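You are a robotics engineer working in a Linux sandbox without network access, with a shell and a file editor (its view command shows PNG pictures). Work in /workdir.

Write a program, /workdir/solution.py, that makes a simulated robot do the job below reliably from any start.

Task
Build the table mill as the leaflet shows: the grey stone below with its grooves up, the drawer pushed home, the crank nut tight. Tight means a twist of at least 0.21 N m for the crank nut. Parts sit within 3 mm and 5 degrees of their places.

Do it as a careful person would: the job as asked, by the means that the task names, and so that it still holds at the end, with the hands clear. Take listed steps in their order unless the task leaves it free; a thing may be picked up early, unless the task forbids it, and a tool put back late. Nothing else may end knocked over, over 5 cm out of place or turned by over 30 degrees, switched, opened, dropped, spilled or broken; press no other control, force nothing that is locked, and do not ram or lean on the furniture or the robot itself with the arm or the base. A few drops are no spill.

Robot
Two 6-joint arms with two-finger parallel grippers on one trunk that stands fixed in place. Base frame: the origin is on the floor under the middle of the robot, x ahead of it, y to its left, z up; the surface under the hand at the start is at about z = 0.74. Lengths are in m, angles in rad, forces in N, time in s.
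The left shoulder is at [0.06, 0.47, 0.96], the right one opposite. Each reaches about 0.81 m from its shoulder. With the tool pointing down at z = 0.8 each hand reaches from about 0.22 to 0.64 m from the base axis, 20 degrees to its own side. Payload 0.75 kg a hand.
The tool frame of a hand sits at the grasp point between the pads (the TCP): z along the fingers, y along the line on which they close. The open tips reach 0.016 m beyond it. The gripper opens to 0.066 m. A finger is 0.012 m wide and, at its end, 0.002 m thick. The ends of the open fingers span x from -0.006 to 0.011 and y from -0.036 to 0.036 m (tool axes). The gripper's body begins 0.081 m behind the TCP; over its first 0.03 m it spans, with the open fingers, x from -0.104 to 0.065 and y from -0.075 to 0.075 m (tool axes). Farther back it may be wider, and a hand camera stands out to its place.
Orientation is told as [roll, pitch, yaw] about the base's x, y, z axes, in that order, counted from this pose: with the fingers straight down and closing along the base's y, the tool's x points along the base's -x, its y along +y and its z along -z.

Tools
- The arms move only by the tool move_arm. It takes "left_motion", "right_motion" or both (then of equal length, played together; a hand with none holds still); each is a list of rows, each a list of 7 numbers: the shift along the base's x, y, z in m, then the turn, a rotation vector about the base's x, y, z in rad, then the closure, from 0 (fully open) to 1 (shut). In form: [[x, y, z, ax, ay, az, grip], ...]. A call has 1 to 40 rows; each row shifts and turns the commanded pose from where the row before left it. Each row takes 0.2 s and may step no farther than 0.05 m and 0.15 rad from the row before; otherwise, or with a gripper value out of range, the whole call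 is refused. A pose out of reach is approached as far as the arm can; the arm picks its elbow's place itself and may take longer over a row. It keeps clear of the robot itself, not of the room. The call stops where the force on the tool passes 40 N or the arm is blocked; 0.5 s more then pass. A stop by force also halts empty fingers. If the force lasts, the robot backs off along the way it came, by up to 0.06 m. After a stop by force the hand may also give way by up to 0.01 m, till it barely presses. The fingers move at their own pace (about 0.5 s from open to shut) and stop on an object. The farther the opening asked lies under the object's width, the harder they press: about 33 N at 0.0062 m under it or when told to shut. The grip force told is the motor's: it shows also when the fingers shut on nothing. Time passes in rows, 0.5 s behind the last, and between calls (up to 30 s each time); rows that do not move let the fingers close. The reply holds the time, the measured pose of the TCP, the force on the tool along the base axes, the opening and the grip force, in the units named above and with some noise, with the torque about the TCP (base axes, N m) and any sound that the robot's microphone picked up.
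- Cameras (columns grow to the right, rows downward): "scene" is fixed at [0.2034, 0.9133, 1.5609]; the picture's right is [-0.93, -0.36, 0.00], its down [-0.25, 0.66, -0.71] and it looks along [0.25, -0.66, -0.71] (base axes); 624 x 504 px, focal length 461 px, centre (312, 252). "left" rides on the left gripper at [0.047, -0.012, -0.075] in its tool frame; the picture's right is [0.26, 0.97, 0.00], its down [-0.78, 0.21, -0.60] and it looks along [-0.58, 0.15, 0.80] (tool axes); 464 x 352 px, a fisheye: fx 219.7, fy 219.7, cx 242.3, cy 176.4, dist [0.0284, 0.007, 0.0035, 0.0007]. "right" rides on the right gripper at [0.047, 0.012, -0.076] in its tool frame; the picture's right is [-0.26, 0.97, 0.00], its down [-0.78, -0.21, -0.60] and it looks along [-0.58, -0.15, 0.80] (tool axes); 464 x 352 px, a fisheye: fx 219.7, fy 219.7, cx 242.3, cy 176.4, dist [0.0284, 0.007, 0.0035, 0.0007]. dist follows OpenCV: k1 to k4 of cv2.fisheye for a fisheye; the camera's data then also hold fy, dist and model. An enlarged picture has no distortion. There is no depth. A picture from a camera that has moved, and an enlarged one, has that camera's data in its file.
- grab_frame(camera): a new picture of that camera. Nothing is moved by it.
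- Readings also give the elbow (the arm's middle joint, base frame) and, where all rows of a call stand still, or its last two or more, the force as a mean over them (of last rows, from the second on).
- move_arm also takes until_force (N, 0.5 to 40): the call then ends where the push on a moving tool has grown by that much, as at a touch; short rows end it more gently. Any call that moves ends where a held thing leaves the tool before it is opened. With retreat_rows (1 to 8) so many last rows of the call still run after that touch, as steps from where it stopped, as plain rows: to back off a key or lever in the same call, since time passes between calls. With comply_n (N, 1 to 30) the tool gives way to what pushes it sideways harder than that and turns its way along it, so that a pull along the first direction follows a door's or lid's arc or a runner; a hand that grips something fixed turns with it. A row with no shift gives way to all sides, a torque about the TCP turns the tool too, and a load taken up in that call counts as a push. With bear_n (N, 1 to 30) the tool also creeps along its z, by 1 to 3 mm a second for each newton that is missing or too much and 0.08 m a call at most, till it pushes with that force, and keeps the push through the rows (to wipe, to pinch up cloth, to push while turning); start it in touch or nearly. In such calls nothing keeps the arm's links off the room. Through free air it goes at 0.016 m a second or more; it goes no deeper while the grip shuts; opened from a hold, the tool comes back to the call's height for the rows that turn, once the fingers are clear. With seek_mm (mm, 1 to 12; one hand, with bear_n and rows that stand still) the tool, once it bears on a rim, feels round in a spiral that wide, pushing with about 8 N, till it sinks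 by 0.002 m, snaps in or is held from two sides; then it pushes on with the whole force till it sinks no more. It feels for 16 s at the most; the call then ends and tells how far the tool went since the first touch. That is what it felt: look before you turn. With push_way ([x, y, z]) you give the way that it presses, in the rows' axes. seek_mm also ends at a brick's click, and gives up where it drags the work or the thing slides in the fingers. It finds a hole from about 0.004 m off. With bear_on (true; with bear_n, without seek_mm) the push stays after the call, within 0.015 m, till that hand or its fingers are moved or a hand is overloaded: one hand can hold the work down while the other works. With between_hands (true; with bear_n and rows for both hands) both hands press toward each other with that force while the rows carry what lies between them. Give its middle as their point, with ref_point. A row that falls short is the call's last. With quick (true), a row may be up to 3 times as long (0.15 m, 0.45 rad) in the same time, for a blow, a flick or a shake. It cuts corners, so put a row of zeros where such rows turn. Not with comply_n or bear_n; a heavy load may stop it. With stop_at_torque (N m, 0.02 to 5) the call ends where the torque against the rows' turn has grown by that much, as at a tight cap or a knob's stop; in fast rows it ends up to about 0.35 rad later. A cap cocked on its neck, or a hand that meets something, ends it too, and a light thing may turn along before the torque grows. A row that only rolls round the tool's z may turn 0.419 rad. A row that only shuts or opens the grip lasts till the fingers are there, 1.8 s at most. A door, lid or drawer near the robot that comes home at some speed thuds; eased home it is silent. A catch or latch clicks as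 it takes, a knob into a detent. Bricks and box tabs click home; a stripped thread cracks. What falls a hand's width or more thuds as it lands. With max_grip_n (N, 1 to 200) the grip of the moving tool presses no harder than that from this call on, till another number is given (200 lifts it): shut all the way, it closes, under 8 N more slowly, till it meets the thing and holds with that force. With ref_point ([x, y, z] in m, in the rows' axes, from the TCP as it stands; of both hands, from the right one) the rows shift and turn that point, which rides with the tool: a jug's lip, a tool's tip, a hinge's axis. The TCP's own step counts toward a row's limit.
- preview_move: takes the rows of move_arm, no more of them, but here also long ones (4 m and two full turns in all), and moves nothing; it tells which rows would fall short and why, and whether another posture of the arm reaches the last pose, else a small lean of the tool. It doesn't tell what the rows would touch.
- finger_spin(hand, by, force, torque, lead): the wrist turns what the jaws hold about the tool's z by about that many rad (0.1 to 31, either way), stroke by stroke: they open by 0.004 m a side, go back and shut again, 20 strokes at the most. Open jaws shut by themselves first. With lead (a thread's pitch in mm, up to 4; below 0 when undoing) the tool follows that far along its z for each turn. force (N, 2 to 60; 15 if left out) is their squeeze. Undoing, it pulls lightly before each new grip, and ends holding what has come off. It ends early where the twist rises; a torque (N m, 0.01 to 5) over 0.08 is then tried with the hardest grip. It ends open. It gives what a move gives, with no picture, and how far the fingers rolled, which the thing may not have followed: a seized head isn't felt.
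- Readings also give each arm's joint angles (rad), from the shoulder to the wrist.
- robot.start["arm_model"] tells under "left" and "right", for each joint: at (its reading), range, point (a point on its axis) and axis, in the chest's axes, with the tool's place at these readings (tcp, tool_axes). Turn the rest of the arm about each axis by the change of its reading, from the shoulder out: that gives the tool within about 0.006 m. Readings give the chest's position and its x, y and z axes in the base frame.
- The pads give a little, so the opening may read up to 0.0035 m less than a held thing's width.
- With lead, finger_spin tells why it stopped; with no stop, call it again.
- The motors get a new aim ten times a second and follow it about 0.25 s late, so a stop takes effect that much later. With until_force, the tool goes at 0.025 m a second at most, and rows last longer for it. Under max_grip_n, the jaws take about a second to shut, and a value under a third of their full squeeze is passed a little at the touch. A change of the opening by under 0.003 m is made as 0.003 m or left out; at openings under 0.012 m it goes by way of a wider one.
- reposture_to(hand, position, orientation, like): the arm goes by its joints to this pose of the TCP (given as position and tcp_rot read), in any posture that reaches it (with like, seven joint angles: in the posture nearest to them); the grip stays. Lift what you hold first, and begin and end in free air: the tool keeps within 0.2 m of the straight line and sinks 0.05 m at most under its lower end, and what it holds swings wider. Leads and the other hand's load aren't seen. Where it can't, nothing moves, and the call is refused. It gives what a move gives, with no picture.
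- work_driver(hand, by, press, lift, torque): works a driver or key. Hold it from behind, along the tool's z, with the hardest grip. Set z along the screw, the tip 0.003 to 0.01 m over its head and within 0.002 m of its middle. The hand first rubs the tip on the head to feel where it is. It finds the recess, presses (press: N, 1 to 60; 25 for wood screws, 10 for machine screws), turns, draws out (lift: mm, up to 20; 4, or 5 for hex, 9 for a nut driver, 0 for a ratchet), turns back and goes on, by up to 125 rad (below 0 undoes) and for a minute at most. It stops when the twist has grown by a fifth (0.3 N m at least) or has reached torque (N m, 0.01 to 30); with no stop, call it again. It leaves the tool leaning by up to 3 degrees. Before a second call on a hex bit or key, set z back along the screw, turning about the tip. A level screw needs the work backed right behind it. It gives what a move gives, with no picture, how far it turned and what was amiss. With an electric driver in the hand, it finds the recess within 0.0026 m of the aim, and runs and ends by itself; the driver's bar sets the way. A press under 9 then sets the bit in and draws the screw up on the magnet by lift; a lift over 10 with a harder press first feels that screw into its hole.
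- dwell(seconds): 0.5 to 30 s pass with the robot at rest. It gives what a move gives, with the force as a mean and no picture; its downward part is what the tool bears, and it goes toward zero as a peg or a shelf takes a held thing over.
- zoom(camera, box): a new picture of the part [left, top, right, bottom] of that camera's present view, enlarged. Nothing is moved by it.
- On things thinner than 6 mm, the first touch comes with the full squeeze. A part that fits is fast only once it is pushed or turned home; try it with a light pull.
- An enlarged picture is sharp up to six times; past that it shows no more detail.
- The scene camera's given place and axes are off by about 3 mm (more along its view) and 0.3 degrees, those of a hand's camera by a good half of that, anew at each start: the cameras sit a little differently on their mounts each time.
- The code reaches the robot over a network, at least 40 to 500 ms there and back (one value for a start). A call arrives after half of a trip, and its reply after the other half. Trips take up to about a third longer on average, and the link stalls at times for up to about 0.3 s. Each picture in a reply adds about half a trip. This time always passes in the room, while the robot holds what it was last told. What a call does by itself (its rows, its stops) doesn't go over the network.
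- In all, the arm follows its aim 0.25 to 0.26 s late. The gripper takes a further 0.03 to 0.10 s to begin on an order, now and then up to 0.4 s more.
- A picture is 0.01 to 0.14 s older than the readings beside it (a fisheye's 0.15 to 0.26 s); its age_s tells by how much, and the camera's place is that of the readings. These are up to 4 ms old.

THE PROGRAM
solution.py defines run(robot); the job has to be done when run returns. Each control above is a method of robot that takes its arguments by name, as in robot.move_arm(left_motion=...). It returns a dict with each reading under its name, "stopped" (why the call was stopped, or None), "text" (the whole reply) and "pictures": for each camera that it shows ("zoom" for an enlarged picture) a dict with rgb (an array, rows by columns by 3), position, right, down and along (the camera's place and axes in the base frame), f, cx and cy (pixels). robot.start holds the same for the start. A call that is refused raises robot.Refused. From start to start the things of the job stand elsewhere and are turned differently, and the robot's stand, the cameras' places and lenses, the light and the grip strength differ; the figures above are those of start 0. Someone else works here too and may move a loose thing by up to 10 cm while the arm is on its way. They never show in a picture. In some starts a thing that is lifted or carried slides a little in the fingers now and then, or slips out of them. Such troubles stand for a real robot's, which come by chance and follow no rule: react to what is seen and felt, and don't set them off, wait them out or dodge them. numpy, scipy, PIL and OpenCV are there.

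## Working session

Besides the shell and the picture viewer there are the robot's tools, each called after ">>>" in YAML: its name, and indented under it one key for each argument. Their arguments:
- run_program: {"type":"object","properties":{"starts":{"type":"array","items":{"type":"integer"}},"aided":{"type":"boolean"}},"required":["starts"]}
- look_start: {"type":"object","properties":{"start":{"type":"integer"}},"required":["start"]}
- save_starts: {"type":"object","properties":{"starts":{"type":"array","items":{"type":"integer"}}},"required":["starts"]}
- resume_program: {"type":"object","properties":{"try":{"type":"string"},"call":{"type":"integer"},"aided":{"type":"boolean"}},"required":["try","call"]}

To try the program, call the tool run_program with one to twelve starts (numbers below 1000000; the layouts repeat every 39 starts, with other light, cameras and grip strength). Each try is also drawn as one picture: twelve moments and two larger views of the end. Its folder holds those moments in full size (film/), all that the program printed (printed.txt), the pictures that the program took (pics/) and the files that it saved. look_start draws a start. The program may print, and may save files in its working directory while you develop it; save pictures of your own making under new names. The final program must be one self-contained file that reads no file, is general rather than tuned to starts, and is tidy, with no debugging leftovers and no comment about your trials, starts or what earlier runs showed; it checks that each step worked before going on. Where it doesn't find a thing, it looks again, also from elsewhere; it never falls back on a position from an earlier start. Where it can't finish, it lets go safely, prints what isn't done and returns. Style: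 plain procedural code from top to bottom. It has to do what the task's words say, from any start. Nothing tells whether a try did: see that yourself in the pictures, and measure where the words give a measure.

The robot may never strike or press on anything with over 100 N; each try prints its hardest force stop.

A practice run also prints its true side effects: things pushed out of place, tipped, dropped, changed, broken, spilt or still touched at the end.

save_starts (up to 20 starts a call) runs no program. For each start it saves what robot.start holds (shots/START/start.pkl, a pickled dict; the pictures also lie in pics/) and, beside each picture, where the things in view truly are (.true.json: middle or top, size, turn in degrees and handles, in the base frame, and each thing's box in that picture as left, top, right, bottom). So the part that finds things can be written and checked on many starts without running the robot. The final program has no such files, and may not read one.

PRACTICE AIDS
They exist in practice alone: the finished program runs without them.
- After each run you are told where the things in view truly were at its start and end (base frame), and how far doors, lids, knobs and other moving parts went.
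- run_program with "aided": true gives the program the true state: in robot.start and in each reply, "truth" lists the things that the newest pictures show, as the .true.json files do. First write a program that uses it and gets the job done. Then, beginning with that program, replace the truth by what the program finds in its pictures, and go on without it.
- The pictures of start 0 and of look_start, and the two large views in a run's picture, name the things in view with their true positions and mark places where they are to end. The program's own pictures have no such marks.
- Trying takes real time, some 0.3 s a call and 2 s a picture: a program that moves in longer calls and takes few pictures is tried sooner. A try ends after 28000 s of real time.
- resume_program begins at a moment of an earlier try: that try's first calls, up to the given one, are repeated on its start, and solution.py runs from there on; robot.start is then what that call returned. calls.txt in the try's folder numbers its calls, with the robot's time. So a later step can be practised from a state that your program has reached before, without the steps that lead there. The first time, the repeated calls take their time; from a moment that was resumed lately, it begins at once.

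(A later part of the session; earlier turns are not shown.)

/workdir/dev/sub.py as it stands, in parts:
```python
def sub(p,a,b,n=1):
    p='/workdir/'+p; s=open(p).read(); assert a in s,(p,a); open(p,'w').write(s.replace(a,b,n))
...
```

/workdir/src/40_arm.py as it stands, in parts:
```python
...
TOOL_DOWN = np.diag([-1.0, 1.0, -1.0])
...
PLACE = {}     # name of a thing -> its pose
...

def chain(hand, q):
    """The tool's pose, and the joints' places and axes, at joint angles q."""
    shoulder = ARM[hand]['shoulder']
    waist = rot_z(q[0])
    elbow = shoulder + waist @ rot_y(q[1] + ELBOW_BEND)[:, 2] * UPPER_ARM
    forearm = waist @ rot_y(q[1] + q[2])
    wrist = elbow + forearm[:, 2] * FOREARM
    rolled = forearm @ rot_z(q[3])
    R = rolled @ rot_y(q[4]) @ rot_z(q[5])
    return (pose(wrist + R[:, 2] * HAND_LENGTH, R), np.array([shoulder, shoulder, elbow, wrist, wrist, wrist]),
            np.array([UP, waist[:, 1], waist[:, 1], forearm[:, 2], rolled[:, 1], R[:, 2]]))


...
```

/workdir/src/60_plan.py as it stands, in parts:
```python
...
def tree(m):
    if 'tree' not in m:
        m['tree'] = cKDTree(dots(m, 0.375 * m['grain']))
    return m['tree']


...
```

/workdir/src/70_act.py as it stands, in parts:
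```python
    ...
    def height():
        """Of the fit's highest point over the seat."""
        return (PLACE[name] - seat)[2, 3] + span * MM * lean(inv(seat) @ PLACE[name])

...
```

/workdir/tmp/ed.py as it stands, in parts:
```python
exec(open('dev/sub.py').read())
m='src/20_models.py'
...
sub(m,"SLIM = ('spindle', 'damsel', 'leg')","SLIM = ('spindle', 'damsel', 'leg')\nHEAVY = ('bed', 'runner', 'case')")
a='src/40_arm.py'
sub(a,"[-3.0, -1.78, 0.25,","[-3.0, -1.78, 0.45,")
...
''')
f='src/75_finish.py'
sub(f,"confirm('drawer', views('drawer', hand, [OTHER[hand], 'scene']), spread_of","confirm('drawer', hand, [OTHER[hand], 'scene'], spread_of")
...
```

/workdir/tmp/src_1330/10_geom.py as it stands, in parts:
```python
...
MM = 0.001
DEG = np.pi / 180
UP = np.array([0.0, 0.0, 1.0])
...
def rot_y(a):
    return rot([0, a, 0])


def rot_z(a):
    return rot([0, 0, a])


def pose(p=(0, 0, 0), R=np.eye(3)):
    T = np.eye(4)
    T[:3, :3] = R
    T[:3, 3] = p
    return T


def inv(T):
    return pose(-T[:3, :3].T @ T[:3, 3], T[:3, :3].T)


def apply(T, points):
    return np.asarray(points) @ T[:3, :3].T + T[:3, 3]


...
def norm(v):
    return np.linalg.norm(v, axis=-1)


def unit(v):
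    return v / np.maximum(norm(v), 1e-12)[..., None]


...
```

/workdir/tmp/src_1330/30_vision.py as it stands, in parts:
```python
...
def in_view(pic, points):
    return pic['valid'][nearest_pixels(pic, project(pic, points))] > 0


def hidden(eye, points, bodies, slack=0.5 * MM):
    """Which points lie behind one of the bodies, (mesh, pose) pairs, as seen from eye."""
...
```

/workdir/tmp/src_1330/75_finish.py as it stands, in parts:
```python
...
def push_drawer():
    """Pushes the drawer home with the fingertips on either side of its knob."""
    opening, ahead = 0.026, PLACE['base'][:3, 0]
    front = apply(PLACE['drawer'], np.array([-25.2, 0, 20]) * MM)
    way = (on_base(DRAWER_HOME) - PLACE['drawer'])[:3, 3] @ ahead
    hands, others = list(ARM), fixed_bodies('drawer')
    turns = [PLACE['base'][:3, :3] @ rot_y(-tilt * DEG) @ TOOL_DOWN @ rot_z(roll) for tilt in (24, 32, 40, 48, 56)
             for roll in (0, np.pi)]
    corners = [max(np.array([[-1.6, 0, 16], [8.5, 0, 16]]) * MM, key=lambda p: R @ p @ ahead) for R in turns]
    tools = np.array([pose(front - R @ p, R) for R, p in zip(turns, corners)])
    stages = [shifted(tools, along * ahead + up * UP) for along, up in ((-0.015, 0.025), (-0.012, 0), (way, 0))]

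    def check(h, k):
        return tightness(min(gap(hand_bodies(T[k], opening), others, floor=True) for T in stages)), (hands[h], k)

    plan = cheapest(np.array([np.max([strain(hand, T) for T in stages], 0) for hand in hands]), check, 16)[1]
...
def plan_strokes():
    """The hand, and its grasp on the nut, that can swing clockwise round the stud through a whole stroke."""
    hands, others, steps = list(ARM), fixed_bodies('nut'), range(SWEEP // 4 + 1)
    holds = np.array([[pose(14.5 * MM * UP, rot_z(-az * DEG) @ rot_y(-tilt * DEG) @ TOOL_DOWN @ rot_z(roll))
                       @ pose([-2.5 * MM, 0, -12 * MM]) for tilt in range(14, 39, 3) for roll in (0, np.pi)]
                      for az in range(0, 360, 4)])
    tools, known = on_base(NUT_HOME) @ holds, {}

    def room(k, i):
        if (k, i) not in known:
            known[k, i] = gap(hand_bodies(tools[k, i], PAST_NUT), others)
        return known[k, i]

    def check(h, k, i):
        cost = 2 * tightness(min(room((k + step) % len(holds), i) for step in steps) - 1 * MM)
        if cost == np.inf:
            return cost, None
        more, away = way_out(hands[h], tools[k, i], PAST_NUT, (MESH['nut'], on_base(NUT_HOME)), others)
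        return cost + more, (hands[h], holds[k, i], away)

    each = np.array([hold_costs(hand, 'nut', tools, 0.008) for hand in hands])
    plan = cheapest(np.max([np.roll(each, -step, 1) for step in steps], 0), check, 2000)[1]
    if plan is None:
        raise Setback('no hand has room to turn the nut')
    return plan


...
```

```bash
cd /workdir && awk 'length>120 {print FILENAME": "FNR": "$0}' src/*.py; cat src/60_plan.py
```

```text
src/55_find.py: 102:     return in_view(pic, point) and norm(point - eye) < 0.0018 * pic['f'] and not hidden(eye, point[None], pic['robot'])[0]
src/55_find.py: 138:             if inside.any() and np.mean(tree(other).query(apply(inv(X), points[inside]))[0] < 9 * MM) * inside.mean() > 0.3:
src/60_plan.py: 248:     tools = np.array([pose([x, side * y, z], rot_z(side * az * DEG) @ rot_y(-tilt * DEG) @ TOOL_DOWN @ rot_z(roll * DEG))
src/60_plan.py: 452:     turns = np.array([rot_z(az * DEG) @ rot_y(-tilt * DEG) @ TOOL_DOWN @ rot_z(roll * DEG) for az in range(-150, 151, 15)
src/70_act.py: 59:     return unit(look) @ T[:3, 2] > 0.85 and norm(look) < 0.42 and abs(unit(look) @ sight) < 0.75 and covered.mean() < 0.3
src/70_act.py: 194:         return max(norm(off[:2]) / (1.1 * MM), height() / max(drop, lowered * 0.8 * MM), norm(off[3:]) / askew) < 1 + leeway


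# ---------------------------------------------------------------- room and reach

LEAST = np.array([-2.2, -1.2, 0.50, -2.6, 0.15, -2.95])
MOST = np.array([2.2, 1.19, 2.85, 2.6, 2.12, 2.95])
EASE = np.array([0.2, 0.1, 0.15, 0.3, 0.12, 0.15])      # how far from its limits a joint is at ease
BACK_OFF = 0.045


def tree(m):
    if 'tree' not in m:
        m['tree'] = cKDTree(dots(m, 0.375 * m['grain']))
    return m['tree']


def off_platform(points):
    """How far the points are from the robot's own platform, less the margin that the arms keep from it."""
    out = points[..., [0, 2]] - [0.18, 0.83]
    return norm(np.maximum(out, 0)) - 0.014


def gap(moving, fixed, most=0.012, floor=False):
    """The least distance, up to most, between two lists of bodies; with floor, also to table, mat and platform."""
    points = [apply(T, dots(m, m['grain'])) for m, T in moving]
    sizes = [np.full(len(p), 0.4 * m['grain'] - 0.5 * MM) for p, (m, _) in zip(points, moving)]
    centres = np.array([apply(T, m['centre']) for m, T in moving])
    radii = np.array([m['radius'] for m, _ in moving])
    if floor:
        for p, size in zip(points, sizes):
            if p[:, 2].min() < MAT_TOP + most + size[0]:
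                under = np.hypot(p[:, 2] - MAT_TOP, norm(beyond_mat(p)))
                most = min(most, np.minimum(under, p[:, 2] - TABLE_TOP).min() - size[0])
            most = min(most, off_platform(p).min())
    for m, T in fixed:
        near = np.nonzero(norm(centres - apply(T, m['centre'])) < radii + m['radius'] + most)[0]
        if len(near) and most > 0:
            p = (np.concatenate([points[i] for i in near]) - T[:3, 3]) @ T[:3, :3]
            size = np.concatenate([sizes[i] for i in near])
            close = (np.abs(p - m['centre']) - m['half']).max(1) < most + size
            if close.any():
                distance = tree(m).query(p[close], distance_upper_bound=most + size[close].max())[0]
                most = min(most, (distance - size[close]).min())
    return most


def fixed_bodies(*but):
    return all_but('mat', *but) + [(PEDESTAL, pose(arm['shoulder'])) for arm in ARM.values()]


def strain(hand, T):
    """How awkward it is for the arm to hold each pose; infinite where it can't."""
    q = joints_for(hand, T)
    room = np.minimum(q - LEAST, MOST - q)
    cost = 5 * np.exp(-np.abs(room) / EASE).sum(-1) + 0.1 * q[..., 3] ** 2 + 0.02 * q[..., 5] ** 2
    return np.where((room > 0).all(-1), cost, np.inf)


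def cheapest(costs, check, tries):
    """The option with the least sum of its cost and of what check(index) adds, which is dear to ask.
    check returns a cost and a result; so does this. After setbacks the choice is varied by RIG['whim']."""
    ranks = costs + RIG['whim'] * np.random.default_rng(round(10 * RIG['whim'])).random(costs.shape)
    least, best = np.inf, (np.inf, None)
    for i in np.argsort(ranks, axis=None)[:tries]:
        if ranks.flat[i] >= least - 0.15:
            break
        more, result = check(*np.unravel_index(i, costs.shape))
        if ranks.flat[i] + more < least:
            least, best = ranks.flat[i] + more, (costs.flat[i] + more, result)
    return best


def tightness(distance):
    return 6 * np.exp(-distance / (2.5 * MM)) if distance > 1.2 * MM else np.inf


# ---------------------------------------------------------------- grasps

def twins(name):
    """The turns that leave a part looking the same."""
    fold = FOLD[kind(name)]
    return np.array([pose(R=rot_z(2 * np.pi * k / fold)) for k in range(fold)])


def jaw_range(points, side, half):
    """How far in and out one finger can go from this half opening, and how far up it it first touches."""
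    x, y, up = points[:, 0] / MM, side * points[:, 1] / MM, 16 - points[:, 2] / MM
    on = (up > 0) & (up < 97) & (x > np.maximum(-1.6 - 0.365 * up, -28)) & (x < np.minimum(8.5 + 0.22 * up, 29))
    inner, outer = y[on] - np.minimum(0.1 * up[on], 6), y[on] - np.minimum(1 + 0.47 * up[on], 27)
    within = outer < half
    if not within.any():
        return np.inf, 0, 0
    first = np.where(within, inner, -np.inf).argmax()
    return inner[first], outer[~within].min(initial=33), up[on][first]


def grasps(name):
    """The ways to hold a part: the tool's pose in the part's frame, the width, the opening, and a cost."""
    m = MESH[kind(name)]
    if 'grasps' in m:
        return m['grasps']
    found = []
    for centre, heading_, width, depth, cost in PINCHES[kind(name)]:
        centre = np.array(centre) * MM
        points = tree(m).data[norm(tree(m).data - centre) < 0.105]
        y = rot_z(heading_ * DEG)[:, 0]
        for angle in np.arange(-180, 180, 7.5) * DEG:
            for closing in (y, -y):
                z = rot(y * angle) @ -UP
                G = pose(centre, np.c_[np.cross(closing, z), closing, z]) @ pose([-2.5 * MM, 0, (depth - 16) * MM])
                local = apply(inv(G), points)
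                (a, a_out, a_up), (b, b_out, b_up) = [jaw_range(local, side, width / 2 + 3) for side in (1, -1)]
                spare = min(a_out - a, b_out - b)
                if abs(a + b - width) > 3.5 or max(a_up, b_up) > 26 or spare < 3.5:
                    continue
                G = G @ pose([0, (a - b) / 2 * MM, 0])
                opening = (a + b + 2 * min(0.55 * spare if spare < 12 else spare, 7)) * MM
                if gap(hand_bodies(G, opening)[4:], [(m, np.eye(4))]) > 4 * MM:
                    found.append((G, (a + b) * MM, opening, cost + 4 * np.exp(-spare / 3)))
    m['grasps'] = dict(zip(('G', 'width', 'opening', 'cost'), map(np.array, zip(*found))))
    return m['grasps']


def alike(name, i):
    """Which grasps are much the same as grasp i."""
    G = grasps(name)['G']
    off = G - twins(name)[:, None] @ G[i]
    return ((norm(off[..., :3, 3]) < 0.014) & (norm(off[..., :3, 2]) < 0.3) & (norm(off[..., :3, 0]) < 1)).any(0)


def tilt_cost(name, T):
    return (6.0 if name in HEAVY else 1.0) * np.arccos(np.clip(-T[..., 2, 2], -1, 1)) ** 2


def over_floor(T):
    """Whether the hand, roughly, stays off the table and the platform at each pose."""
    corners = np.array([(x, side * y, z) for x, y, z in ((3, 2, 16), (65, 24, -70), (-105, 23, -81), (0, 76, -81))
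                        for side in (-1, 1)]) * MM
    points = np.swapaxes(T[..., :3, :3] @ corners.T + T[..., :3, 3:], -1, -2)
    return np.minimum(points[..., 2] - TABLE_TOP, off_platform(points)).min(-1) > 1 * MM


def hold_costs(hand, name, T, rise):
    """The cost of holding the part with the tool at each pose, and that much higher."""
    cost = np.maximum(strain(hand, T), strain(hand, shifted(T, rise * UP))) + tilt_cost(name, T)
    return np.where(over_floor(T), cost, np.inf)


def way_out(hand, T, opening, part, others):
    """The best way for the open hand to leave T or come to it: a cost for its narrowness, and the shift."""
    fore = link_bodies(hand, joints_for(hand, T))[1:]
    here = gap(hand_bodies(T, opening) + fore, others, floor=True)
    best = np.inf, None
    for length, extra in ((BACK_OFF, 0), (1.7 * BACK_OFF, 4)):
        for away in length * np.array([unit(UP - T[:3, 2]), UP, -T[:3, 2]]):
            start = extra + 0.3 * strain(hand, shifted(T, away))
            cost, least, near = start + tightness(here), here, 2.5 * MM
            if cost < best[0] - 0.2 and gap(hand_bodies(shifted(T, away), opening), [part]) > 5 * MM:
                for share in (0.15, 0.4, 0.7, 1):
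                    if cost < best[0] - 0.2:
                        bodies = hand_bodies(shifted(T, share * away), opening)
                        least, near = gap(bodies, others, least, True), gap(bodies, [part], near)
                        cost = start + tightness(least) + min(tightness(near + 1 * MM) - tightness(3.5 * MM), 10)
                if cost < best[0] - 0.2:
                    best = cost, away
    return best


def hold_of(hand):
    return ARM[hand]['in_hand'], ARM[hand]['width']


def plan_setting(hand, name, seats, rise, hold=None):
    """How the hand can lower the part from that high onto one of the seats, and leave.
    hold: the part's pose in the hand and its width there, if not the present ones."""
    in_hand, width = hold or hold_of(hand)
    T = seats @ inv(in_hand)
    others = fixed_bodies(name)

    def check(k):
        part = MESH[kind(name)], seats[k]
        for spare in (0.011, 0.007, 0.004):
            opening = np.clip(width + spare, 0.0125, FULL_OPENING)
            if gap(hand_bodies(T[k], opening)[:4], others, 3 * MM) == 3 * MM:
                break
        cost, away = way_out(hand, T[k], opening, part, others)
        if cost < np.inf:
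            cost += tightness(min(gap(hand_bodies(shifted(T[k], share * rise * UP), width), others)
                                  for share in (0.3, 0.65, 1))) / 2
        return cost, dict(seat=seats[k], opening=opening, away=away)

    return cheapest(hold_costs(hand, name, T, rise), check, 8)


def finishing(name, seats, rise):
    """For each hand and grasp, the cost of setting the part on a seat: a lower bound, and a way to ask exactly."""
    g = grasps(name)
    bound = {hand: hold_costs(hand, name, seats[:, None] @ g['G'], rise).min(0) + g['cost'] for hand in ARM}
    known = {}

    def exactly(hand, i):
        if (hand, i) not in known:
            known[hand, i] = plan_setting(hand, name, seats, rise, (inv(g['G'][i]), g['width'][i]))[0] + g['cost'][i]
        return known[hand, i]

    return bound, exactly


def plan_taking(hand, name, i, at, others):
    """How the hand can take the part, which lies at that pose, with grasp i."""
    g = grasps(name)
    T = at @ twins(name) @ g['G'][i]

    def check(k):
        cost, away = way_out(hand, T[k], g['opening'][i], (MESH[kind(name)], at), others)
        return cost, dict(hand=hand, G=inv(at) @ T[k], width=g['width'][i], opening=g['opening'][i], away=away)

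    return cheapest(hold_costs(hand, name, T, 0.04), check, 10)


def taking_bounds(hand, name, at):
    """Lower bounds of plan_taking's cost for poses of the part (first axes) and grasps (last axis)."""
    T = at[..., None, None, :, :] @ (twins(name)[:, None] @ grasps(name)['G'])
    return hold_costs(hand, name, T, 0.04).min(-2)


def plan_direct(name, at, finish, tries=60):
    """The best way to take the part so that the same hand can set it in its place."""
    bound, exactly = finish
    hands, others = list(ARM), fixed_bodies(name)
    costs = np.array([taking_bounds(hand, name, at) + bound[hand] for hand in hands])

    def check(h, i):
        cost, taking = plan_taking(hands[h], name, i, at, others)
        return cost + (exactly(hands[h], i) if taking else 0) - costs[h, i], taking

    return cheapest(costs, check, tries)


def plan_handover(giver, name, finish, hold):
    """Where in the air the other hand can take the part over so that it can then set it in its place."""
    (bound, exactly), (in_hand, width) = finish, hold
    taker, g, m = OTHER[giver], grasps(name), MESH[kind(name)]
    useful = [i for i in np.argsort(bound[taker])[:70] if bound[taker][i] < bound[taker].min() + 3]
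    if not useful:
        return np.inf, None
    side, opening = 1 if giver == 'left' else -1, min(width + 0.012, FULL_OPENING)
    tools = np.array([pose([x, side * y, z], rot_z(side * az * DEG) @ rot_y(-tilt * DEG) @ TOOL_DOWN @ rot_z(roll * DEG))
                      for x, y, z in ((0.30, 0.04, 1.0), (0.36, 0.06, 1.04)) for az in (-110, -85, -60, -35)
                      for tilt in (15, 40, 65) for roll in range(0, 360, 45)])
    giving = strain(giver, tools) + 0.5 * np.array([lean(T @ in_hand) for T in tools]) ** 2
    holds = (twins(name)[::2 if FOLD[kind(name)] == ROUND else 1, None] @ g['G'][useful]).reshape(-1, 4, 4)
    which = np.tile(useful, len(holds) // len(useful))
    own = hand_bodies(inv(in_hand), opening)
    backs = np.array([[0, 0, -20], [0, 0, -95], [-75, 0, -100], [0, 60, -95], [0, -60, -95]]) * MM
    apart = norm((holds[:, None, :3, :3] @ backs[..., None])[..., None, :, 0] + holds[:, None, None, :3, 3]
                 - apply(inv(in_hand), backs)).min((1, 2))
    crowding = np.where(apart > 0.04, 8 * np.exp(-apart / 0.04), np.inf)
    costs = giving[:, None] + strain(taker, (tools @ in_hand)[:, None] @ holds) + bound[taker][which] + crowding
    others, between = fixed_bodies(name), {}

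    def check(t, k):
        i, at = which[k], tools[t] @ in_hand
        if k not in between:
            between[k] = min(gap(hand_bodies(holds[k] @ pose([0, 0, -back]), g['opening'][i]), own, 0.04)
                             for back in (0, 0.02))
        if between[k] < 0.012 or exactly(taker, i) == np.inf:
            return np.inf, None
        T = at @ holds[k]
        first = hand_bodies(tools[t], opening) + link_bodies(giver, joints_for(giver, tools[t]))[1:]
        second = hand_bodies(T, g['opening'][i]) + link_bodies(taker, joints_for(taker, T))[1:]
        if gap(first + second + [(m, at)], others, 0.04, True) < 0.035:
            return np.inf, None
        coming, away = way_out(taker, T, g['opening'][i], (m, at), first)
        leaving, back = way_out(giver, tools[t], opening, (m, at), second)
        cost = coming + leaving + exactly(taker, i) - bound[taker][i] + 8 * np.exp(-between[k] / 0.012)
        return cost, dict(tool=tools[t], opening=opening, away=back,
                          taking=dict(hand=taker, G=holds[k], width=g['width'][i], opening=g['opening'][i], away=away))

    costs[costs > np.partition(costs, 2, axis=0)[2]] = np.inf
    return cheapest(costs, check, 300)


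def leg_stands():
    """The holes in which a leg can stand: those of the rack, then those of the base."""
    return np.array([PLACE['rack'] @ pose([0, 0.075 - 0.05 * k, 0]) for k in range(4)]
                    + [PLACE['base'] @ pose(np.array([x, y, 45]) * MM) for x, y in LEG_HOLES])


def free_spots(name, reach):
    """Spots on the mat with that much room round them, and a cost for the want of more."""
    spots = grid(apply(PLACE['mat'], [-0.07, -0.1, 0]), 0.42, 0.03)
    rim = np.array([R[:, 0] for R in QUARTERS]) * reach * 0.8
    spots = spots[norm(beyond_mat(spots[:, None] + rim)).max(1) == 0]
    taken = cKDTree(np.concatenate([apply(T, dots(body, 8 * MM)) for body, T in fixed_bodies(name)])[:, :2])
    room = taken.query(spots[:, :2])[0] - reach
    return spots[room > 0.005], 3 * np.exp(-room[room > 0.005] / 0.015)


def free_places(name):
    """Where the part can be put down upright (turns, places), and a cost for the want of room there."""
    m = MESH[kind(name)]
    if kind(name) in ('leg', 'spindle'):
        filled = [T[:3, 3] for body, T in all_but(name) if body is m]
        holes = leg_stands() if kind(name) == 'leg' else [PLACE['block']]
        holes = [T for T in holes if all(norm(T[:3, 3] - p) > 0.01 for p in filled)]
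        return np.array(holes).reshape(-1, 4, 4) @ twins(name)[:, None], 3
    spots, crowding = free_spots(name, norm(m['V'][:, :2] - m['mass_centre'][:2]).max())
    return np.array([laid(m, rot_z(yaw * DEG), spots) for yaw in range(0, 360, 30)]), crowding


def plan_staging(hand, name, finish, hold):
    """Where the hand can put the part down so that it can be taken anew and set in its place."""
    (seats, crowding), in_hand = free_places(name), hold[0]
    if not seats.size:
        return np.inf, None
    setting = hold_costs(hand, name, seats @ inv(in_hand), 0.04) + crowding
    best = np.argsort(setting, axis=0)[:2]
    seats = np.take_along_axis(seats, best[..., None, None], 0).reshape(-1, 4, 4)
    setting = np.take_along_axis(setting, best, 0).ravel()
    bounds = np.array([min((taking_bounds(h, name, seat) + finish[0][h]).min() for h in ARM) if cost < 8 else np.inf
                       for seat, cost in zip(seats, setting)])

    def check(k):
        cost, plan = plan_setting(hand, name, seats[k:k + 1], 0.04, hold)
        if plan:
            cost += plan_direct(name, seats[k], finish, 20)[0] - bounds[k]
        return cost - hold_costs(hand, name, seats[k] @ inv(in_hand), 0.04), plan

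    return cheapest(setting + bounds, check, 6)


def plan_passing(hand, name, finish, hold=None):
    """The better of handing the part over and of putting it down for a new grasp."""
    hold = hold or hold_of(hand)
    cost, plan = plan_handover(hand, name, finish, hold)
    if cost > 8:
        staged, staging = plan_staging(hand, name, finish, hold)
        if staged < cost:
            return staged, staging
    return cost, plan


def plan_laying(hand, name, hold):
    """Where on the mat the hand can lay the part down, as upright and as near to the other hand as may be."""
    m = MESH[kind(name)]
    spots, crowding = free_spots(name, m['radius'] + 0.01)
    lies = rests(name) + [PLACE[name][:3, :3]]
    seats = np.array([laid(m, rot_z(yaw * DEG) @ lie, spots) for lie in lies for yaw in range(0, 360, 30)])
    costs = (hold_costs(hand, name, seats @ inv(hold[0]), 0.05) + crowding + 4 * (1 - seats[..., 2, 2])
             + 12 * np.maximum(norm(spots - ARM[OTHER[hand]]['shoulder']) - 0.6, 0))

    def check(i, k):
        cost, plan = plan_setting(hand, name, seats[i, k:k + 1], 0.05, hold)
        return cost - hold_costs(hand, name, seats[i, k] @ inv(hold[0]), 0.05), plan

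    return cheapest(costs, check, 60)


def plan_fetching(name, seats, rise):
    """How to take the part from where it lies: for one hand's work if that is easy enough, else to pass it on, and
    failing that to lay it down another way."""
    finish = finishing(name, seats, rise)
    best = plan_direct(name, PLACE[name], finish)
    if best[0] < 9:
        return best
    hands, others, g = list(ARM), fixed_bodies(name), grasps(name)
    costs = np.array([taking_bounds(hand, name, PLACE[name]) + g['cost'] for hand in hands])
    costs += 0.8 * np.random.default_rng(0).random(costs.shape)
    asked, useless = 0, np.zeros(costs.shape, bool)
    for h, i in zip(*np.unravel_index(np.argsort(costs, axis=None)[:400], costs.shape)):
        if costs[h, i] + 4 > best[0] or asked >= (5 if best[0] < 30 else 14):
            break
        cost, taking = (np.inf, None) if useless[h, i] else plan_taking(hands[h], name, i, PLACE[name], others)
        if cost + 4 < best[0]:
            hold = inv(taking['G']), taking['width']
            onward = plan_passing(hands[h], name, finish, hold)[0]
            if min(onward, best[0]) > 30:
                onward = 30 + plan_laying(hands[h], name, hold)[0]
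            cost += g['cost'][i] + onward + 1
            asked += 1
            useless[h] |= alike(name, i) & (cost > 16)
            if cost < best[0]:
                best = cost, taking
    return best


# ---------------------------------------------------------------- ways through the air

def load_bodies(hand, q):
    """What of the arm can run into things, with the part that it holds."""
    arm = ARM[hand]
    T = tool_pose(hand, q)
    held = [(MESH[kind(arm['held'])], T @ arm['in_hand'])] if arm['held'] else []
    return hand_bodies(T, arm['width']) + link_bodies(hand, q)[1:] + held


def plan_way(hand, goal):
    """Postures through which the arm gets to the goal clear of everything; None if none are found.
    Routes are grown from both ends, first upward and toward the shoulder, then at random, until two can be joined."""
    start = ARM[hand]['q']
    others = fixed_bodies(ARM[hand]['held']) + arm_bodies(OTHER[hand])
    ends = [(q, gap(load_bodies(hand, q), others, 0.03, True)) for q in (start, goal)]
    rng = np.random.default_rng(round(10 * RIG['whim']))

    def clear(a, b, margin):
        for share in rng.permutation(np.linspace(0, 1, int(stretch(hand, a, b) / 0.015) + 2)[1:]):
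            q = a + share * (b - a)
            need = min(margin, *[0.8 * room - 1 * MM + 0.25 * stretch(hand, q, end) for end, room in ends])
            if need > 0 and gap(load_bodies(hand, q), others, need, True) < need:
                return False
        return True

    def drawn_back(q, up, back, scatter):
        T = shifted(chain(hand, q)[0], scatter * rng.normal(size=3) * [0.05, 0.05, 0])
        for pull in np.arange(back, back + 0.2, 0.02):
            drawn = solve(hand, T[:3, 3] + up * UP - pull * rot_z(q[0])[:, 0], T[:3, :3])
            if drawn[2] > min(q[2], 0.7):
                break
        drawn[3:] += scatter * rng.normal(size=3) * [0.1, 0.1, 0.2]
        return np.clip(drawn, np.minimum(LEAST, q), np.maximum(MOST, q))

    def length(route):
        return sum(stretch(hand, a, b) for a, b in zip(route, route[1:]))

    if clear(start, goal, 0.028):
        return [goal]
    shifts = [(up, back) for up in (0.01, 0.03, 0.07, 0.12, 0.18, 0.25) for back in (0, 0.06, 0.14)]
    outward, inward, tried = [[start]], [[goal]], set()
    for attempt, margin in enumerate((0.028, 0.028, 0.024, 0.02, 0.016, 0.016, 0.012, 0.012)):
        for routes in (outward, inward):
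            stems = [routes[rng.integers(len(routes)) * (rng.random() < 0.5)] for _ in shifts]
            grown = [stem + [drawn_back(stem[-1], *shift, attempt > 0)] for stem, shift in zip(stems, shifts)]
            routes += [route for route in grown if clear(*route[-2:], margin)]
        ways = {(i, k): a + b[::-1] for i, a in enumerate(outward) for k, b in enumerate(inward) if (i, k) not in tried}
        for i, k in sorted(ways, key=lambda pair: length(ways[pair]))[:350]:
            tried.add((i, k))
            if clear(outward[i][-1], inward[k][-1], margin):
                return ways[i, k][1:]
    return None


def posed_bodies(hand, poses, width):
    """The bodies of the hand and forearm at each of the poses."""
    return [body for T in poses for body in hand_bodies(T, width) + link_bodies(hand, joints_for(hand, T))]


def plan_lookout(hand, points, busy, sight, steep=0.45):
    """A pose, well clear of the busy bodies, from which the hand's camera sees the points from across that sight,
    looking down about so steeply (the sine)."""
    target, arm = points.mean(0), ARM[hand]
    turns = np.array([rot_z(az * DEG) @ rot_y(-tilt * DEG) @ TOOL_DOWN @ rot_z(roll * DEG) for az in range(-150, 151, 15)
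                      for tilt in (0, 15, 30, 50) for roll in (0, 90, 180, 270)])
    looks = turns @ [-0.68, 0, 0.73]
    distances = np.array([0.22, 0.28, 0.35, 0.45])[:, None]
    T = np.tile(np.eye(4), (len(distances), len(turns), 1, 1))
    T[..., :3, :3] = turns
    T[..., :3, 3] = target - distances[..., None] * looks - turns @ arm['mount'][:3, 3]
    costs = (strain(hand, T) + 5 * distances + 2 * (looks @ sight) ** 2 + 4 * (looks[:, 2] + steep) ** 2
             + 0.3 * norm(joints_for(hand, T) - arm['q']))
    costs[T[..., 2, 3] < MAT_TOP + 0.09] = np.inf
    others = fixed_bodies() + busy

    def check(d, k):
        bodies = posed_bodies(hand, [T[d, k]], FULL_OPENING)
        if gap(bodies[:6] + bodies[7:], others, 0.05, True) < 0.05:
            return np.inf, None
        unseen = hidden(apply(T[d, k], arm['mount'][:3, 3]), points, others).mean()
        return 4 * unseen + hidden(RIG['scene']['T'][:3, 3], points, bodies).mean(), T[d, k]

    return cheapest(costs, check, 150)[1]
```

```bash
cd /workdir && sed -n 100,102p src/55_find.py && sed -n 130,141p src/55_find.py && cat > tmp/e1.py <<'EOF'
exec(open('dev/sub.py').read())
sub('src/55_find.py', "    return in_view(pic, point) and norm(point - eye) < 0.0018 * pic['f'] and not hidden(eye, point[None], pic['robot'])[0]",
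"    sharp = norm(point - eye) < 0.0018 * pic['f']\n    return in_view(pic, point) and sharp and not hidden(eye, point[None], pic['robot'])[0]")
sub('src/55_find.py', "            if inside.any() and np.mean(tree(other).query(apply(inv(X), points[inside]))[0] < 9 * MM) * inside.mean() > 0.3:",
"            if inside.any() and np.sum(tree(other).query(apply(inv(X), points[inside]))[0] < 9 * MM) > 0.3 * len(inside):")
sub('src/60_plan.py', """    tools = np.array([pose([x, side * y, z], rot_z(side * az * DEG) @ rot_y(-tilt * DEG) @ TOOL_DOWN @ rot_z(roll * DEG))
                      for x, y, z in ((0.30, 0.04, 1.0), (0.36, 0.06, 1.04)) for az in (-110, -85, -60, -35)
                      for tilt in (15, 40, 65) for roll in range(0, 360, 45)])""",
"""    tools = np.array([pose([x, side * y, z], pointing(side * az, tilt, roll))
                      for x, y, z in ((0.30, 0.04, 1.0), (0.36, 0.06, 1.04)) for az in (-110, -85, -60, -35)
                      for tilt in (15, 40, 65) for roll in range(0, 360, 45)])""")
sub('src/60_plan.py', """    turns = np.array([rot_z(az * DEG) @ rot_y(-tilt * DEG) @ TOOL_DOWN @ rot_z(roll * DEG) for az in range(-150, 151, 15)
                      for tilt in (0, 15, 30, 50) for roll in (0, 90, 180, 270)])""",
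"""    turns = np.array([pointing(az, tilt, roll) for az in range(-150, 151, 15) for tilt in (0, 15, 30, 50)
                      for roll in (0, 90, 180, 270)])""")
sub('src/40_arm.py', '''def chain(hand, q):''', '''def pointing(az, tilt, roll):
    """The tool's axes with its fingers tilted from straight down toward that heading, and rolled; in degrees."""
    return rot_z(az * DEG) @ rot_y(-tilt * DEG) @ TOOL_DOWN @ rot_z(roll * DEG)


def chain(hand, q):''')
sub('src/75_finish.py', """    turns = [PLACE['base'][:3, :3] @ rot_y(-tilt * DEG) @ TOOL_DOWN @ rot_z(roll) for tilt in (24, 32, 40, 48, 56)
             for roll in (0, np.pi)]""", """    turns = [PLACE['base'][:3, :3] @ pointing(0, tilt, roll) for tilt in (24, 32, 40, 48, 56) for roll in (0, 180)]""")
sub('src/75_finish.py', """    holds = np.array([[pose(14.5 * MM * UP, rot_z(-az * DEG) @ rot_y(-tilt * DEG) @ TOOL_DOWN @ rot_z(roll))
                       @ pose([-2.5 * MM, 0, -12 * MM]) for tilt in range(14, 39, 3) for roll in (0, np.pi)]
                      for az in range(0, 360, 4)])""", """    holds = np.array([[pose(14.5 * MM * UP, pointing(-az, tilt, roll)) @ pose([-2.5 * MM, 0, -12 * MM])
                       for tilt in range(14, 39, 3) for roll in (0, 180)] for az in range(0, 360, 4)])""")
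sub('src/70_act.py', "    return unit(look) @ T[:3, 2] > 0.85 and norm(look) < 0.42 and abs(unit(look) @ sight) < 0.75 and covered.mean() < 0.3",
"    facing = unit(look) @ T[:3, 2] > 0.85 and abs(unit(look) @ sight) < 0.75\n    return facing and norm(look) < 0.42 and covered.mean() < 0.3")
sub('src/70_act.py', "        return max(norm(off[:2]) / (1.1 * MM), height() / max(drop, lowered * 0.8 * MM), norm(off[3:]) / askew) < 1 + leeway",
"        shares = norm(off[:2]) / (1.1 * MM), height() / max(drop, lowered * 0.8 * MM), norm(off[3:]) / askew\n        return max(shares) < 1 + leeway")
EOF
python3 tmp/e1.py; awk 'length>120 {print FILENAME": "FNR": "$0}' src/*.py; sed -n 128,142p src/55_find.py
```

```text
def shows(pic, point):
    eye = pic['T'][:3, 3]
    return in_view(pic, point) and norm(point - eye) < 0.0018 * pic['f'] and not hidden(eye, point[None], pic['robot'])[0]

def clashes(name, T):
    """Whether the thing, at T, would stand where something else is known to be."""
    m = MESH[kind(name)]
    points = apply(T, dots(m, 5 * MM))
    for other, X in all_but(name, 'mat'):
        if norm(apply(X, other['centre']) - apply(T, m['centre'])) < other['radius'] + m['radius']:
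            inside = (np.abs(apply(inv(X), points) - other['centre']) < other['half'] - 4 * MM).all(1)
            if inside.any() and np.mean(tree(other).query(apply(inv(X), points[inside]))[0] < 9 * MM) * inside.mean() > 0.3:
                return True
    return False

src/55_find.py: 139:             if inside.any() and np.sum(tree(other).query(apply(inv(X), points[inside]))[0] < 9 * MM) > 0.3 * len(inside):
        kept.append(RIG['lost'][name])
    return [judged(name, T, pics) for T in kept]


def clashes(name, T):
    """Whether the thing, at T, would stand where something else is known to be."""
    m = MESH[kind(name)]
    points = apply(T, dots(m, 5 * MM))
    for other, X in all_but(name, 'mat'):
        if norm(apply(X, other['centre']) - apply(T, m['centre'])) < other['radius'] + m['radius']:
            inside = (np.abs(apply(inv(X), points) - other['centre']) < other['half'] - 4 * MM).all(1)
            if inside.any() and np.sum(tree(other).query(apply(inv(X), points[inside]))[0] < 9 * MM) > 0.3 * len(inside):
                return True
    return False
```

```bash
cd /workdir && export OMP_NUM_THREADS=1 OPENBLAS_NUM_THREADS=1 && cat > tmp/e1.py <<'EOF'
exec(open('dev/sub.py').read())
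sub('src/55_find.py', """            inside = (np.abs(apply(inv(X), points) - other['centre']) < other['half'] - 4 * MM).all(1)
            if inside.any() and np.sum(tree(other).query(apply(inv(X), points[inside]))[0] < 9 * MM) > 0.3 * len(inside):""",
"""            local = apply(inv(X), points)
            inside = local[(np.abs(local - other['centre']) < other['half'] - 4 * MM).all(1)]
            if len(inside) and np.sum(tree(other).query(inside)[0] < 9 * MM) > 0.3 * len(points):""")
EOF
python3 tmp/e1.py; awk 'length>120 {print FILENAME": "FNR": "$0}' src/*.py; ./build.sh && python3 -m pyflakes solution.py 2>/dev/null | head; python3 tmp/t2.py 0 2>&1 | tail -3; cp -r src tmp/src_1350
```

```text
0 drawer:1.0 l0 | bed:3.3 l0 | spindle:1.0 l15 | rynd:2.8 l15 | runner:1.4 l0 | case:1.0 l0 | damsel:0.7 l15 | leg1:2.8 l45 | leg2:5.7 l52 | leg3:6.8 r0 >S[ 350 -165] (8s) | leg4:2.1 r38 | frame:3.4 r15 >H30 | hopper:4.5 r38 >H38 | crank:4.4 l45 | lid:2.3 l38 | nut:2.9 r38 | strokes r tilt 29 az 72 camz -0.48 (1s)
```

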